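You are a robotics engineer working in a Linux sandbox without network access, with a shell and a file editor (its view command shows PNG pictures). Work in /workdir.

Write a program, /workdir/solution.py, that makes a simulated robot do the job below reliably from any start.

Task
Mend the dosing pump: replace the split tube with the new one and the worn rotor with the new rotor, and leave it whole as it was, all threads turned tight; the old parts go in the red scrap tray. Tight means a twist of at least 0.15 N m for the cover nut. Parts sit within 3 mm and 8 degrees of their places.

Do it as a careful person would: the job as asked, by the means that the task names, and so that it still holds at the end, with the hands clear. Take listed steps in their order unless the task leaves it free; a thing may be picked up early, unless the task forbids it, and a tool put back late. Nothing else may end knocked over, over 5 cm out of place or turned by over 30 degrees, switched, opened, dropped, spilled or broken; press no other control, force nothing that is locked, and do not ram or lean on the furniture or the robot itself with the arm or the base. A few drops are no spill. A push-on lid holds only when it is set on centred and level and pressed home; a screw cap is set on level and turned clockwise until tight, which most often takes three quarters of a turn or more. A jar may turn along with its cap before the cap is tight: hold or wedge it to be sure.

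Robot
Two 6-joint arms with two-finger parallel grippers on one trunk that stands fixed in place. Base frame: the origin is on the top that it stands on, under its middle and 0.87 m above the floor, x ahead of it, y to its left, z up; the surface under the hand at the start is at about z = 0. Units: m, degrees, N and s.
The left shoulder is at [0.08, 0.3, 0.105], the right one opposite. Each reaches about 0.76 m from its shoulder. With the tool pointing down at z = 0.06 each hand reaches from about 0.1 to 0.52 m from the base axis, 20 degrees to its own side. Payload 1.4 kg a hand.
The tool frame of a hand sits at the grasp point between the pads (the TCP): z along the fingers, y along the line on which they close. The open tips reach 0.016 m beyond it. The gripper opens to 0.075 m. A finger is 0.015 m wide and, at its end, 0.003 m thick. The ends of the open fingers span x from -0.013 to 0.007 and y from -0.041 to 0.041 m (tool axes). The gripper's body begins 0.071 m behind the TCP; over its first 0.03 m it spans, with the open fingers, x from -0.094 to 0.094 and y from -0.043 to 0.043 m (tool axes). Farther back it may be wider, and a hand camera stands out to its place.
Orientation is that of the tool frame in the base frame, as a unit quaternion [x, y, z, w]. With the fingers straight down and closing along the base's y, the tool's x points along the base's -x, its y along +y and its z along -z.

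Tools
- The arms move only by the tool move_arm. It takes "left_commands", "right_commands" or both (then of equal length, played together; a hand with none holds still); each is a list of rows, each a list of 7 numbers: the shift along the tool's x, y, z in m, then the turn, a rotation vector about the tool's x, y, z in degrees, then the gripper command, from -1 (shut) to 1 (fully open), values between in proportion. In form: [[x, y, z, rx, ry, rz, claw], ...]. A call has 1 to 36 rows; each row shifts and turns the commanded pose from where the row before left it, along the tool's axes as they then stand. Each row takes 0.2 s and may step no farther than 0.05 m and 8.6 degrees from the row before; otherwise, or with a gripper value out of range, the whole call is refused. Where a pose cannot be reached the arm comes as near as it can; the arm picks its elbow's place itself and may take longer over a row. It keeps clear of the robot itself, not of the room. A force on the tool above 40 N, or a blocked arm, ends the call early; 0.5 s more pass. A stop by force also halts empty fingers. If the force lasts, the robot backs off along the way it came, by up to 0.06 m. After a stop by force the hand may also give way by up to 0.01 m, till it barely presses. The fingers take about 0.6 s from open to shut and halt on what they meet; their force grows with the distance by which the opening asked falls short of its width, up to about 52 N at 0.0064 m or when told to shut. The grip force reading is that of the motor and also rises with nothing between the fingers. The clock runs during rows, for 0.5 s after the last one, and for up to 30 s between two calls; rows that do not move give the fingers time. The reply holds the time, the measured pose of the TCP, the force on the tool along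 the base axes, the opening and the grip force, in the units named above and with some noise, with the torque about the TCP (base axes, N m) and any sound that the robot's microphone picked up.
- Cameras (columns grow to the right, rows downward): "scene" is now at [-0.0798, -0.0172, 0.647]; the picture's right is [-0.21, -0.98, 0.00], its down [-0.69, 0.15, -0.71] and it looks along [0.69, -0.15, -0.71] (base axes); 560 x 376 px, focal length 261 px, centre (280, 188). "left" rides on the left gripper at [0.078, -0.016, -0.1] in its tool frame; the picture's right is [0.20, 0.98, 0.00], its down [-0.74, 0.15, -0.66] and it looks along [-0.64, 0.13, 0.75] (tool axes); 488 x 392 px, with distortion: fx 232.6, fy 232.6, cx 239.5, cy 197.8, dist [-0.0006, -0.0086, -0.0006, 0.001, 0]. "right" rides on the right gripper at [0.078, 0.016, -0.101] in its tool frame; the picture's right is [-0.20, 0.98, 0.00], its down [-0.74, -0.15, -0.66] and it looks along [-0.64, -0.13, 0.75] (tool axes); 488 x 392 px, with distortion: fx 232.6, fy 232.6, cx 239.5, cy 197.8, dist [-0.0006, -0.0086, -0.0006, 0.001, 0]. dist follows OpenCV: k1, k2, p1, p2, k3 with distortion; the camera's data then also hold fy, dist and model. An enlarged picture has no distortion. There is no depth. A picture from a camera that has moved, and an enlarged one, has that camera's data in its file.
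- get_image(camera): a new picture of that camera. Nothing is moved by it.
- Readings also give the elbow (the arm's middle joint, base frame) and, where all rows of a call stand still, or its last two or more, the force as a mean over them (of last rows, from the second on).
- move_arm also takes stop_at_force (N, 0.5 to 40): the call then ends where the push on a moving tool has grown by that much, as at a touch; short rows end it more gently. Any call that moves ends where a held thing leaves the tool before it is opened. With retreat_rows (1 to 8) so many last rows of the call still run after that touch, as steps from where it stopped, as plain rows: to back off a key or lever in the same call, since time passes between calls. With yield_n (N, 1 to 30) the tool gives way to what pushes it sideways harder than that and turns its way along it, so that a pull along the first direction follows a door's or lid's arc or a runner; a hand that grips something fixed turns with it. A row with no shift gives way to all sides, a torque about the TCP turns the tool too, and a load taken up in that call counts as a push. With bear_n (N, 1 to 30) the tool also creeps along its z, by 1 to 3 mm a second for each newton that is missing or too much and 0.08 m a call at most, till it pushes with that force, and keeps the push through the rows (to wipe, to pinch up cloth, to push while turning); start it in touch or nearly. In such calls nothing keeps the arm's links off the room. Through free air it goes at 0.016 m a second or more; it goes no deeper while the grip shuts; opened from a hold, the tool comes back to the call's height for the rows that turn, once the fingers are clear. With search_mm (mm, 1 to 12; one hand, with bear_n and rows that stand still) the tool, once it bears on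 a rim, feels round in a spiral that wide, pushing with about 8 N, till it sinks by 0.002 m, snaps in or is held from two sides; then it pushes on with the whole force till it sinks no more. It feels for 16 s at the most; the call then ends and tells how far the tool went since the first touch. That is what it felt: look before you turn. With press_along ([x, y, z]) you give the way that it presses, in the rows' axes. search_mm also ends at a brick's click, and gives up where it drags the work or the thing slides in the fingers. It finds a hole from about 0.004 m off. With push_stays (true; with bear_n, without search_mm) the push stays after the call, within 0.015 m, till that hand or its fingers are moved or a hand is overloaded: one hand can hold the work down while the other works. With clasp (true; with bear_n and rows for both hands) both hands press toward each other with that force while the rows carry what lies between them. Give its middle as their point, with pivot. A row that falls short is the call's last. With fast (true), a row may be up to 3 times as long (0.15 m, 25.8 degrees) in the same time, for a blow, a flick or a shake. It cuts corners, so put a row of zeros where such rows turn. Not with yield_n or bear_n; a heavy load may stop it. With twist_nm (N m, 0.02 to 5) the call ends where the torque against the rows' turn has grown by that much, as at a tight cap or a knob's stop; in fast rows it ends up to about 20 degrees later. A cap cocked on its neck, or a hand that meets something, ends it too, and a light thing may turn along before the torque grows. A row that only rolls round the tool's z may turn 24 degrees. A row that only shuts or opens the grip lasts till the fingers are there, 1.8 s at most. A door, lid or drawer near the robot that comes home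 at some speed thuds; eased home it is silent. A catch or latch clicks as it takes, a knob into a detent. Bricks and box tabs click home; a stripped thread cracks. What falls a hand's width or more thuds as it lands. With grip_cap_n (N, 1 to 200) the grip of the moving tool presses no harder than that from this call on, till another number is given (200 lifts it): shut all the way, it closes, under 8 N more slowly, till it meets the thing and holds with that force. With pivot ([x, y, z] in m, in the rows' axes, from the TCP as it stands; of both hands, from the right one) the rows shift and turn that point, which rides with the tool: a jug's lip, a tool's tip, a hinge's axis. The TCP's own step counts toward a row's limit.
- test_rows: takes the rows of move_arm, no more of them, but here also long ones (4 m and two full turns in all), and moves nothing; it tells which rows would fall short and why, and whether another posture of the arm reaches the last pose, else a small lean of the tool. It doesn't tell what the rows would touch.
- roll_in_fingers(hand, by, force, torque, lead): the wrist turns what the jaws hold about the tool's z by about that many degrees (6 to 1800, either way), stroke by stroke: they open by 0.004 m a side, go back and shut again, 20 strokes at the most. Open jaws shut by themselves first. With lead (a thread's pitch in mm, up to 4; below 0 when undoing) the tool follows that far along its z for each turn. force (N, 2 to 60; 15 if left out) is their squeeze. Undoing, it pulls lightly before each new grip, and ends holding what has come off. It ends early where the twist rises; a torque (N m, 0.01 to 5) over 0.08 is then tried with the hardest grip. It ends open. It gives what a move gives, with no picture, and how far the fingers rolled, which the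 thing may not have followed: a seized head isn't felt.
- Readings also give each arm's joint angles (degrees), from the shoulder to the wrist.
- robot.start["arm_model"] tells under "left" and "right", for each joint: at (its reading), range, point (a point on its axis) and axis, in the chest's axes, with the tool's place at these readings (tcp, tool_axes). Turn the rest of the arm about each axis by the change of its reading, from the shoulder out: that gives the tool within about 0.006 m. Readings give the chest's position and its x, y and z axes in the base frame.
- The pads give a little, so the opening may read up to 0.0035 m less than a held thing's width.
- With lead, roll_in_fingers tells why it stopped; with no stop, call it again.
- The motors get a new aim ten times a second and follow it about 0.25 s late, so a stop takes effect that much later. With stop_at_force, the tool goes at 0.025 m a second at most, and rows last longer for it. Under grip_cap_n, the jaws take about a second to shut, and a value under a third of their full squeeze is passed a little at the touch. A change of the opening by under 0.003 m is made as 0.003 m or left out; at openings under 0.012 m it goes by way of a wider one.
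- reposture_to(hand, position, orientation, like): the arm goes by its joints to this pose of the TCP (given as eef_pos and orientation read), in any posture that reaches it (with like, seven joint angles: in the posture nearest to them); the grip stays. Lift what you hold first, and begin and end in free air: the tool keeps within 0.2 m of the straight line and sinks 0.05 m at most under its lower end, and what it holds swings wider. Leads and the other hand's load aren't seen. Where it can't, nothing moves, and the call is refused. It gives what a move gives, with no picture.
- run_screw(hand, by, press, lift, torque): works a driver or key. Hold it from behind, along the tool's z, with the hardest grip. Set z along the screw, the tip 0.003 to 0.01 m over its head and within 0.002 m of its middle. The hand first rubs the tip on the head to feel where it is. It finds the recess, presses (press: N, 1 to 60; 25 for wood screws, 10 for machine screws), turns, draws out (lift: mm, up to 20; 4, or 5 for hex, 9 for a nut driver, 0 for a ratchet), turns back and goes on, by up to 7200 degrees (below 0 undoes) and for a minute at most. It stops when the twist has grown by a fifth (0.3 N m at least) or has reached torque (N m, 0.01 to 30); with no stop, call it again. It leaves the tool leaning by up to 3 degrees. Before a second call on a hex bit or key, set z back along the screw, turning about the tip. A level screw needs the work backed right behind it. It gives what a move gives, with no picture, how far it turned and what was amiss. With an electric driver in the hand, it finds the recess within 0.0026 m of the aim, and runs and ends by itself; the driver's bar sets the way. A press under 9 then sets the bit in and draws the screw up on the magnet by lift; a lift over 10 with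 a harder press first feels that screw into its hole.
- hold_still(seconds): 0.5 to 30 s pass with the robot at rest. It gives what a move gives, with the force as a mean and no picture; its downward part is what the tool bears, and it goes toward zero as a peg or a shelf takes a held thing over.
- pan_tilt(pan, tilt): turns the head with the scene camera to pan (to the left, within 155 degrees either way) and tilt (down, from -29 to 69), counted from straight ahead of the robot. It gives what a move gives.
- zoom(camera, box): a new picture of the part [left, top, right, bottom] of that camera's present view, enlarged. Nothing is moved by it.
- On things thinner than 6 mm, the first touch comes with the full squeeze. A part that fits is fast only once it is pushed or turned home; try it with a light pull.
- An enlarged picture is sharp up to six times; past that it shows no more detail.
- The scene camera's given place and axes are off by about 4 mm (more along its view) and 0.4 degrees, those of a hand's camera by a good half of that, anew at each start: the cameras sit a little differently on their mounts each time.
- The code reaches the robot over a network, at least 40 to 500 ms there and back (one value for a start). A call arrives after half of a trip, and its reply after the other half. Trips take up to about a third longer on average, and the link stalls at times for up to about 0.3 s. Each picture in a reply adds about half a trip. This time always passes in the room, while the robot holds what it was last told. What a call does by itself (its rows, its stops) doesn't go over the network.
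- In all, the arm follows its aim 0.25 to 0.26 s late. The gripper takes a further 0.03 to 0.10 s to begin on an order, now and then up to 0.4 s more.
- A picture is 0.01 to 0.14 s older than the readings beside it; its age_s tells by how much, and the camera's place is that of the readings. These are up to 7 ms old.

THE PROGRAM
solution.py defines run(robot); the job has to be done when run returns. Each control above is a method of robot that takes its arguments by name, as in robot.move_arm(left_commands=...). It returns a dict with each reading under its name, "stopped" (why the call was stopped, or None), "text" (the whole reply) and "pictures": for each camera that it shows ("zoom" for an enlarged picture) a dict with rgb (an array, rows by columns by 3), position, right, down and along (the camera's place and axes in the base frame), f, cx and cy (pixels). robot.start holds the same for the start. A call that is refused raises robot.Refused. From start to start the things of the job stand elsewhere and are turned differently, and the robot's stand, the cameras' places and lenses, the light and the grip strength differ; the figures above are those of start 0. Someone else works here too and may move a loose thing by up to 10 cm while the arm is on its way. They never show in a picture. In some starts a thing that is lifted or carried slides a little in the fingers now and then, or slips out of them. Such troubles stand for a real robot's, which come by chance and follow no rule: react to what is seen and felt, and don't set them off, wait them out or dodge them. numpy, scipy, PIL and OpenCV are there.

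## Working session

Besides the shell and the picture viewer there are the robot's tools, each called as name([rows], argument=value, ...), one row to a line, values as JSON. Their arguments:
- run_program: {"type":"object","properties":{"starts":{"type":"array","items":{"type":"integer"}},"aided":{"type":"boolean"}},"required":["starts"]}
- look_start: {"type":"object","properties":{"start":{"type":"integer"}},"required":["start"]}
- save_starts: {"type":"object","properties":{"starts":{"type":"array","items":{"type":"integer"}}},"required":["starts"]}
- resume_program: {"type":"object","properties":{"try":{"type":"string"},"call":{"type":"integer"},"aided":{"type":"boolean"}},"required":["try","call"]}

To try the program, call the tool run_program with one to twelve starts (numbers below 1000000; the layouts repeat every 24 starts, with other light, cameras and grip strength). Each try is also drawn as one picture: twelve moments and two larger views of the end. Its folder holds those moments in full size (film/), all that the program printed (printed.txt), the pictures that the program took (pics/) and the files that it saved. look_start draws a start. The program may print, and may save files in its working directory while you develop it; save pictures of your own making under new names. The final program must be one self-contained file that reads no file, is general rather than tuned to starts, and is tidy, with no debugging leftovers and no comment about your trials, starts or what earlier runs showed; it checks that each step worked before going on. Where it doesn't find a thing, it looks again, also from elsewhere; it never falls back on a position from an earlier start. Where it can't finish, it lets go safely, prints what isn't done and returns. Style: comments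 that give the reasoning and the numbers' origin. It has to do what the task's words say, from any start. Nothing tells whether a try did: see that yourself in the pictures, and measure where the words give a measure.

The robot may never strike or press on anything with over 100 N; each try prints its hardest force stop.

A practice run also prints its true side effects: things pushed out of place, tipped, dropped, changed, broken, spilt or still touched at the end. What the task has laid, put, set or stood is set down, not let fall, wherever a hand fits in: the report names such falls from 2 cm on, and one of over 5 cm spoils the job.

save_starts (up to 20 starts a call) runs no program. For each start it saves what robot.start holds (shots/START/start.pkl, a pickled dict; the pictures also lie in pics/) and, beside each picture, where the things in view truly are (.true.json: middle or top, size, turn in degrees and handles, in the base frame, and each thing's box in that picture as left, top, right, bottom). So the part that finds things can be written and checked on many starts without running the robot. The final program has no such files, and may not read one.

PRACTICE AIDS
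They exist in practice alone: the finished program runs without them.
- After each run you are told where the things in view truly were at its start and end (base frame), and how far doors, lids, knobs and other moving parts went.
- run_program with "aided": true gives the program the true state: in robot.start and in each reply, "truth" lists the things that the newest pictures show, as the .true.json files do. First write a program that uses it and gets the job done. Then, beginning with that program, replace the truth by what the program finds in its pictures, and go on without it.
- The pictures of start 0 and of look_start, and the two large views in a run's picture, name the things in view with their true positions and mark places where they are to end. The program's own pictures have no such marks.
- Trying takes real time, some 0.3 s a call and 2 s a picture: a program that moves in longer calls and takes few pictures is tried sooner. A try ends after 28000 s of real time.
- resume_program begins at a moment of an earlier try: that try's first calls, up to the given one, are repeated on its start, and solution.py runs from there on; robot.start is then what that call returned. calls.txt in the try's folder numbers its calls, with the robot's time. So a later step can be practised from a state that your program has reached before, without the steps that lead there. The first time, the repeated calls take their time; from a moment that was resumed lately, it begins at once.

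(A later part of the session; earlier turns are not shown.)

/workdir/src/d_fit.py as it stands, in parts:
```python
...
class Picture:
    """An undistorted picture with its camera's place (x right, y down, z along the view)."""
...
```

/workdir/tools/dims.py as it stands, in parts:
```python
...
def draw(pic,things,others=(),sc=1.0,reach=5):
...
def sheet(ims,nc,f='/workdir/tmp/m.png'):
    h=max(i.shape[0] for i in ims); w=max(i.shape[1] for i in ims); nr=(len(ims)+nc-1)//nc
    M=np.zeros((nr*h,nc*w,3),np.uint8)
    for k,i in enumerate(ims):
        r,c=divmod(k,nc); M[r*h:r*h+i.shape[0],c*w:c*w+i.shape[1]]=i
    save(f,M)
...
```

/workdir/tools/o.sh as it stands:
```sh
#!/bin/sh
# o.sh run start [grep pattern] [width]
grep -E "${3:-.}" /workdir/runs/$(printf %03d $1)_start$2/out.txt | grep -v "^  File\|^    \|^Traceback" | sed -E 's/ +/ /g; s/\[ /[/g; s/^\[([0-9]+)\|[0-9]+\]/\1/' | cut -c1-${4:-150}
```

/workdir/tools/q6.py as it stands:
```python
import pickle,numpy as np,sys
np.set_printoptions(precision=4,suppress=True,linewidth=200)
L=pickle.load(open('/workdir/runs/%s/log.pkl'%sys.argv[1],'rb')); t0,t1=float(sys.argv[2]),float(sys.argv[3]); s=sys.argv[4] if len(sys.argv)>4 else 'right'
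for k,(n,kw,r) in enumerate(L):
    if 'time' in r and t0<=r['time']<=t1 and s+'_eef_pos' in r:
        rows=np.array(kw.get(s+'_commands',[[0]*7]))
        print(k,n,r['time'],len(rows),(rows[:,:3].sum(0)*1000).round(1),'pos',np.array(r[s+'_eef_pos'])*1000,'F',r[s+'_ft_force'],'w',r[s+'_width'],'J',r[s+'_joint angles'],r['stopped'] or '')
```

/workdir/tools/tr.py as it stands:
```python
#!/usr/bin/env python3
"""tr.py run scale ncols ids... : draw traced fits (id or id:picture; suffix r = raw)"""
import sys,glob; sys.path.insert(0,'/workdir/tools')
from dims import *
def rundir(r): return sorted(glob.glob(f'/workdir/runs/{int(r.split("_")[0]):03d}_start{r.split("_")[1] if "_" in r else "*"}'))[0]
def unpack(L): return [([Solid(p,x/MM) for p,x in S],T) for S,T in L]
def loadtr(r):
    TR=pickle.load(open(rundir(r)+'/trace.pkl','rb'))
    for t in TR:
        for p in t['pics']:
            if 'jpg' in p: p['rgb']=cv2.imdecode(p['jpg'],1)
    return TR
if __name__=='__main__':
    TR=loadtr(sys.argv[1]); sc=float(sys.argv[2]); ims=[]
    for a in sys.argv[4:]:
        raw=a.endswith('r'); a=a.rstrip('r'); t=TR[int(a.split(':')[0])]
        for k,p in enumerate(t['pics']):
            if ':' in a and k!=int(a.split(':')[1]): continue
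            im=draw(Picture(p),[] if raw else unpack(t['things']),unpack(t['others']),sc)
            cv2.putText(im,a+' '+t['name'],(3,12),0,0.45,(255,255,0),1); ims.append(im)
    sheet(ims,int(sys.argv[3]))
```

```bash
cd /workdir; python3 tools/sum.py 23 8 | cut -c1-170
```

```text
72 | catches  | low {'sight new rotor': 0.11} | stops 1 cinch 5 0.46
      368 MISSED new rotor sight < reach_round < move < put_in ([0.309, 0.186, 0.016], -127.0, 0)
      434 seated new rotor 2.5 1.4 -1.8 3.3 -3.1 -0.3
      434 MISSED None check_seated < insert < move < put_in None
73 | catches  | low  | stops 0 cinch 0 0.00
      50 MISSED dosing pump grip_nut < unscrew < put_aside ([0.364, -0.018, 0.051], -105.0, 0)
      100 MISSED dosing pump grip_nut < unscrew < put_aside ([0.364, -0.018, 0.051], -105.0, 0)
      137 MISSED dosing pump grip_nut < unscrew < put_aside ([0.364, -0.018, 0.051], -105.0, 0)
      174 MISSED dosing pump grip_nut < unscrew < put_aside ([0.364, -0.018, 0.051], -105.0, 0)
      207 MISSED dosing pump grip_nut < unscrew < put_aside ([0.364, -0.018, 0.051], -105.0, 0)
      243 MISSED dosing pump grip_nut < unscrew < put_aside ([0.364, -0.018, 0.051], -105.0, 0)
      275 MISSED dosing pump grip_nut < unscrew < put_aside ([0.364, -0.018, 0.051], -105.0, 0)
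      312 MISSED dosing pump grip_nut < unscrew < put_aside ([0.364, -0.018, 0.051], -105.0, 0)
74 | catches  | low {'pump': 0.47} | stops 0 cinch 0 0.00
      192 SLID cover nut 1. 0.7 -8. 0.3 0.4 -0. 
      232 call 134 move_arm STOP stopped in row 7 (right hand): the held thing left the tool; the commanded pose is now 
      232 LOST pump cover ([0.32, -0.07, 0.069], -62.0, 0)
      232 MISSED pump cover check_load < take < move < put_aside ([0.32, -0.07, 0.069], -62.0, 0)
      251 MISSED dosing pump sight_pump < sight < reach_round < move < scrap ([0.31, -0.074, 0.051], -61.0, 0)
      403 MISSED None reach_round < move < scrap None
      428 MISSED None reach_round < move < scrap None
      441 MISSED dosing pump sight_pump < sight < reach_round < move < scrap ([0.31, -0.074, 0.051], -61.0, 0)
75 | catches nut>6:25 | low  | stops 1 cinch 5 0.49
76 | catches  | low  | stops 1 cinch 7 0.51
      187 SLID cover nut -0.2 1.2 -7.2 -1. 0.1 -0. 
      578 MISSED None reach_round < move None
      611 SLID cover nut -0.1 0.1 -4.1 0.9 0.2 0. 
77 | catches  | low  | stops 0 cinch 0 0.00
      326 call 241 move_arm STOP heard: thud | stopped in row 7 (left hand): the held thing left the tool; the commanded
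      326 LOST new tube ([0.417, 0.243, 0.021], -164.0, 0)
      326 MISSED new tube check_load < carry < lower_in < insert < move < put_in ([0.417, 0.243, 0.021], -164.0, 0)
      416 call 334 move_arm STOP heard: thud | stopped in row 7 (left hand): the held thing left the tool; the commanded
      416 LOST new rotor ([0.27, 0.071, 0.016], 87.0, 98)
      416 MISSED new rotor check_load < carry < lower_in < insert < move < put_in ([0.27, 0.071, 0.016], 87.0, 98)
      494 CRASH find:863 < attempt:1318 < main:1426 < run:1398 Trouble('the new rotor is not to be found')
78 | catches nut>6:7 | low  | stops 1 cinch 7 0.51
      211 SLID cover nut -1.3 -1.3 -6.5 -2.1 2.2 0.4
      314 SLID worn rotor -0.1 -0. -3.9 0.3 1.9 0. 
79 | catches cover>0:11 | low {'sight new rotor': 0.06} | stops 1 cinch 4 0.54
      301 call 207 move_arm left hand out of reach, approached as far as the arm can: row 1 (row 1: joint 4 at its end (
      377 MISSED new rotor sight < reach_round < move < put_in ([0.352, 0.134, 0.016], -132.0, 0)
80 | catches nut>6:18 | low  | stops 1 cinch 7 0.50
81 | catches  | low  | stops 1 cinch 4 0.47
82 | catches  | low  | stops 1 cinch 3 0.61
      323 call 245 move_arm left hand out of reach, approached as far as the arm can: row 1 (row 1: joint 4 at its end (
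      554 call 486 move_arm right hand out of reach, approached as far as the arm can: row 3 (row 3: joint 4 at its end 
83 | catches  | low  | stops 1 cinch 7 0.45
      586 MISSED None reach_round < move None
```

```bash
cd /workdir; tools/o.sh 23 73 . 150 | grep -v "#" | head -24; cd tools; python3 q6.py 023_start73 36 51 | cut -c1-190
```

```text
0 === STEP 0 look over the bench after call 0
7 === STEP 1 take the nut off after call 12
24 pump 0.9005 [37.9 3.2 -3.6 -2. -4.8 0.7]
24 stroke 24 136.0
32 pump 0.8447 [0. -0. -3.1 0.4 0.2 -0.1]
35 pump 0.855 [-0.2 -1.6 0.6 -0.1 -0.3 -0.1]
39 pump 0.8469 [-1. -0.7 -0.1 0.1 0.4 0.3]
50 MISSED dosing pump grip_nut < unscrew < put_aside ([0.364, -0.018, 0.051], -105.0, 0)
58 stroke 20 136.0
67 pump 0.8517 [1.6 1.6 1. -0.2 -0.2 -0.2]
70 pump 0.856 [0.2 -0. 1.1 0.1 0.1 0.1]
75 pump 0.845 [-0.4 -0.8 -0.6 -0.2 -0.3 -0.1]
92 pull 0.0009 0.0278 ([0.37, -0.019, 0.101], 31.0, 0) ([0.364, -0.018, 0.051], -105.0, 0)
100 MISSED dosing pump grip_nut < unscrew < put_aside ([0.364, -0.018, 0.051], -105.0, 0)
108 stroke 24 136.0
116 pump 0.8241 [-0.8 0.2 -1.7 0. 0. 0.1]
121 pump 0.8648 [0.5 -0.3 0. -0. -0.1 -0.1]
127 pump 0.8324 [-0.6 -0.3 0.4 0.1 0.1 0. ]
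137 MISSED dosing pump grip_nut < unscrew < put_aside ([0.364, -0.018, 0.051], -105.0, 0)
145 stroke 24 136.0
153 pump 0.8368 [-0.3 0.5 -0.3 -0.1 0.1 -0. ]
159 pump 0.8311 [0.9 0.8 0.1 -0.1 -0.1 -0.1]
164 pump 0.8193 [-1.1 -1.9 -0. 0.1 0.1 0.2]
174 MISSED dosing pump grip_nut < unscrew < put_aside ([0.364, -0.018, 0.051], -105.0, 0)
26 move_arm 38.6 2 [ 6.2  2.3 17.5] pos [373.3 -35.  106.4] F [2.0, 1.2, 2.3] w 0.0489 J [41.0, 21.9, 0.0, 82.4, 55.9, 93.2, 4.7] 
27 move_arm 39.7 1 [1.1 1.3 2.5] pos [372.5 -34.6 103.7] F [-1.5, -1.5, -0.2] w 0.0489 J [41.3, 22.4, 0.0, 82.3, 56.1, 93.5, 4.8] 
29 move_arm 42.2 1 [0.3 1.3 0.1] pos [371.9 -31.7 103.3] F [2.5, 0.6, 1.4] w 0.0489 J [41.5, 22.3, 0.0, 82.6, 55.6, 93.5, 5.0] 
30 move_arm 43.3 1 [ 1.3 -1.4 -0.6] pos [370.9 -34.4 100.5] F [0.8, 0.0, 0.6] w 0.0489 J [41.4, 22.3, 0.0, 83.2, 55.5, 93.5, 5.0] 
31 move_arm 44.3 1 [-1.9  0.1 -2.5] pos [371.5 -33.1 103.5] F [1.1, 1.2, 0.5] w 0.0489 J [41.3, 21.8, 0.0, 83.2, 55.3, 93.2, 5.0] 
32 move_arm 46.3 5 [-0.7  3.8  0. ] pos [371.7 -30.8 107.1] F [-2.1, -2.9, -0.8] w 0.0439 J [44.7, 32.8, 0.0, 65.5, 80.0, 113.8, 76.1] 
33 move_arm 47.5 1 [2.  0.8 3.1] pos [372.2 -30.6 105. ] F [2.0, 2.0, 1.0] w 0.0439 J [44.8, 33.1, 0.0, 65.6, 79.8, 114.1, 76.2] 
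34 move_arm 48.6 1 [1.4 0.2 1. ] pos [371.3 -29.  103. ] F [-0.9, 0.4, 0.2] w 0.0439 J [45.1, 33.2, 0.0, 65.9, 79.4, 114.2, 76.0] 
35 move_arm 50.3 1 [0. 0. 0.] pos [370.4 -29.8 102.6] F [-0.1, -2.0, 0.7] w 0.0356 J [45.2, 33.2, 0.0, 66.0, 79.6, 114.4, 76.2] 
```

```bash
cd /workdir; tools/o.sh 23 74 . 190 | awk '$1>=215' | head -30; cd tools; python3 q6.py 023_start74 226 236 | cut -c1-190; cd ..;  tools/o.sh 23 77 . 210 | awk '$1>=318 && $1<=345' | head -30; cd tools; python3 q6.py 023_start77 318 327 left | cut -c1-190;python3 q6.py 023_start77 409 417 left | cut -c1-190
```

```text
217 #15 look 0.91
217 pump 0.9126 [-0.1 -1. -0.7 -0. -0. -0.4]
221 #16 look 0.84
221 pump 0.8404 [-0.9 0.1 0.2 -0.1 0.1 0. ]
227 #17 look 0.85
227 pump 0.8542 [-0.6 -0. -0.1 0.1 -0. 0.1]
232 call 134 move_arm STOP stopped in row 7 (right hand): the held thing left the tool; the commanded pose is now the measured one
232 lifted pump cover 0.0 0.0 ([0.32, -0.07, 0.069], -62.0, 0)
232 LOST pump cover ([0.32, -0.07, 0.069], -62.0, 0)
232 MISSED pump cover check_load < take < move < put_aside ([0.32, -0.07, 0.069], -62.0, 0)
237 #18 search pump cover 28 0.69 ([0.343, -0.073, 0.024], -62) ([0.32, -0.07, 0.069], -62.0, 0)
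237 === STEP 3 scrap the worn rotor after call 138
237 plan worn rotor right 0 0 [396.9 -308.7 6.2 0.1 0.1 96.6] True
251 #19 look 0.5
251 #20 look 0.52
251 pump 0.4969 [-2.5 -1.3 -0.4 -0.6 -0.2 0.1]
251 MISSED dosing pump sight_pump < sight < reach_round < move < scrap ([0.31, -0.074, 0.051], -61.0, 0)
259 #21 search dosing pump 10 0.52 ([0.303, -0.072, 0.052], -61) ([0.31, -0.074, 0.051], -61.0, 0)
259 #22 search dosing pump 21 0.52 ([0.303, -0.072, 0.052], -61) ([0.31, -0.074, 0.051], -61.0, 0)
259 #23 search dosing pump 23 0.52 ([0.303, -0.072, 0.052], -61) ([0.31, -0.074, 0.051], -61.0, 0)
259 #24 search dosing pump 22 0.52 ([0.303, -0.072, 0.052], -61) ([0.31, -0.074, 0.051], -61.0, 0)
259 #25 search dosing pump 19 0.52 ([0.303, -0.072, 0.052], -61) ([0.31, -0.074, 0.051], -61.0, 0)
259 #26 search dosing pump 22 0.52 ([0.303, -0.072, 0.052], -61) ([0.31, -0.074, 0.051], -61.0, 0)
259 #27 search dosing pump 17 0.52 ([0.303, -0.072, 0.052], -61) ([0.31, -0.074, 0.051], -61.0, 0)
259 #28 search dosing pump 12 0.52 ([0.303, -0.072, 0.052], -61) ([0.31, -0.074, 0.051], -61.0, 0)
259 plan worn rotor right 0 0 [396.9 -308.7 6.2 0.1 0.1 96.6] True
390 #29 look 0.51
390 #30 look 0.51
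390 pump 0.5051 [-1.1 -0.4 -0.8 -0.5 -0.2 0.7]
398 #31 look 0.54
131 move_arm 227.0 1 [-0.8 -0.5 -0.8] pos [318.6 -80.1  96.2] F [-0.5, -1.0, -1.2] w 0.0577 J [40.9, 15.6, 0.0, 92.3, 63.7, 83.8, -28.6] 
133 move_arm 229.8 1 [0. 0. 0.] pos [318.9 -79.9  96.2] F [0.2, 0.7, 1.6] w 0.0363 J [40.9, 15.7, 0.0, 92.2, 63.8, 83.9, -28.5] 
134 move_arm 232.3 11 [-10.8   1.3 -59.7] pos [319.5 -80.4 128.3] F [1.1, -0.3, 0.2] w 0.0 J [40.8, 15.8, 0.0, 84.8, 71.3, 83.8, -28.5] stopped in row 7 (right hand): the held thing left the
135 move_arm 233.6 1 [0. 0. 0.] pos [319.4 -80.3 128.3] F [0.3, -0.4, -0.4] w 0.0159 J [40.8, 15.8, 0.0, 84.8, 71.3, 83.8, -28.5] 
320 #36 look 0.89
320 sight new tube 0.8898 [-0. -0.5 -0.3 0. -0. 0.1]
324 lifted new tube -0.0042 0.025 ([0.428, 0.31, 0.062], -176.0, 0)
326 call 241 move_arm STOP heard: thud | stopped in row 7 (left hand): the held thing left the tool; the commanded pose is now the measured one
326 LOST new tube ([0.417, 0.243, 0.021], -164.0, 0)
326 MISSED new tube check_load < carry < lower_in < insert < move < put_in ([0.417, 0.243, 0.021], -164.0, 0)
332 #37 search new tube 13 0.94 ([0.424, 0.242, 0.021], -164) ([0.417, 0.243, 0.021], -164.0, 0)
332 plan new tube left 90 0 [232.8 -14.8 46.2 -0.2 -0. -112.6] True
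340 #38 look 0.98
340 sight new tube 0.9841 [-2.3 -5.1 -0.5 -0.5 -0.5 0.2]
344 #39 look 0.97
344 sight new tube 0.969 [-0.5 -0.9 0.2 0.1 0. 0. ]
235 move_arm 318.4 1 [-0.5  0.1  2.3] pos [426.8 346.4  40.1] F [0.1, 0.8, -0.6] w 0.0461 J [-0.1, 22.3, 0.0, 97.5, 58.5, 90.7, -86.5] 
236 move_arm 319.2 1 [-0.2  0.4 -0.7] pos [427.1 345.9  39.8] F [0.2, 0.6, -0.5] w 0.0461 J [-0.2, 22.2, 0.0, 97.6, 58.5, 90.3, -87.0] 
237 move_arm 320.1 1 [ 0.3  0.2 -1. ] pos [427.2 346.9  40.2] F [-3.5, 0.1, 0.0] w 0.0461 J [-0.3, 22.3, 0.0, 97.3, 58.6, 90.5, -86.6] 
239 move_arm 322.2 1 [0. 0. 0.] pos [427.7 346.2  40.4] F [0.5, 0.1, 0.5] w 0.025 J [-0.1, 22.3, 0.0, 97.4, 58.5, 90.6, -86.7] 
240 move_arm 324.5 8 [  0.3   1.5 -45. ] pos [426.5 346.4  81.3] F [-2.4, -0.4, -1.7] w 0.025 J [-0.1, 20.7, 0.0, 90.1, 67.9, 90.6, -86.5] 
241 move_arm 326.5 18 [-131.1 -345.   -66.4] pos [392.6 224.2 152.2] F [-1.0, 0.0, 0.1] w 0.0 J [18.7, 20.5, 0.0, 74.0, 83.9, 90.5, -49.4] stopped in row 7 (left hand): the held thing left t
329 move_arm 409.7 1 [-2.1  0.1  1.6] pos [269.7 198.9  26.2] F [0.4, -1.4, 0.1] w 0.0411 J [32.8, 1.4, 0.0, 126.2, 48.9, 94.1, -22.5] 
330 move_arm 410.5 1 [-1.3 -0.3 -1.4] pos [270.  198.3  28. ] F [0.2, 0.5, -0.4] w 0.0411 J [32.8, 0.9, 0.0, 126.2, 48.9, 93.9, -22.6] 
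331 move_arm 411.3 1 [-0.6 -0.3  0.4] pos [269.8 198.   28. ] F [0.0, -0.1, 0.4] w 0.0411 J [32.8, 0.9, 0.0, 126.2, 48.9, 93.9, -22.5] 
332 move_arm 412.4 1 [0. 0. 0.] pos [269.7 198.   28.2] F [-0.1, 1.9, 0.2] w 0.0198 J [32.9, 0.9, 0.0, 126.2, 49.0, 94.0, -22.5] 
333 move_arm 414.6 8 [ -1.7   4.  -44.8] pos [269.1 197.4  71. ] F [-0.3, 0.3, -0.1] w 0.0198 J [33.1, -1.9, 0.0, 118.7, 59.5, 94.0, -22.3] 
334 move_arm 416.5 11 [-217.   -71.4  -64.6] pos [273.6 100.4 151.8] F [-1.6, 2.1, -0.3] w 0.0 J [48.9, 9.2, 0.0, 88.4, 78.9, 92.0, -33.2] stopped in row 7 (left hand): the held thing left t
```

```bash
cd /workdir/tools; grep -E "#.*search" ../runs/023_start77/out.txt | tail -26 | cut -c1-120 | head -5; cat > q9.py <<'E'
from tr import *
ims=[]
TR=loadtr('23_77'); k=[i for i,t in enumerate(TR) if t['name']=='search'][5]
ims.append(draw(Picture(TR[k]['pics'][0]),[],[],0.8))
t=loadtr('23_74')[18]; ims.append(draw(Picture(t['pics'][0]),[],[],0.8))
for s in (72,73,75,78,80,83):
    f=sorted(glob.glob('../runs/023_start%d/pics/*zoom.png'%s))[0]; ims.append(cv2.resize(cv2.imread(f)[...,::-1],None,fx=0.8,fy=0.8))
sheet(ims,4)
E
python3 q9.py
```

```text
[6|23] #3 search new rotor 9 0.78 ([0.277, 0.202, 0.014], 125) ([0.27, 0.202, 0.016], -55.0, 0)
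[332|534] #37 search new tube 13 0.94 ([0.424, 0.242, 0.021], -164) ([0.417, 0.243, 0.021], -164.0, 0)
[422|666] #61 search new rotor 17 0.3 ([0.274, 0.072, 0.014], 96) ([0.27, 0.072, 0.014], 92.0, 86)
[422|677] #62 search new rotor 17 0.3 ([0.274, 0.072, 0.014], 96) ([0.27, 0.072, 0.014], 92.0, 86)
[422|686] #63 search new rotor 12 0.3 ([0.274, 0.072, 0.014], 96) ([0.27, 0.072, 0.014], 92.0, 86)
```

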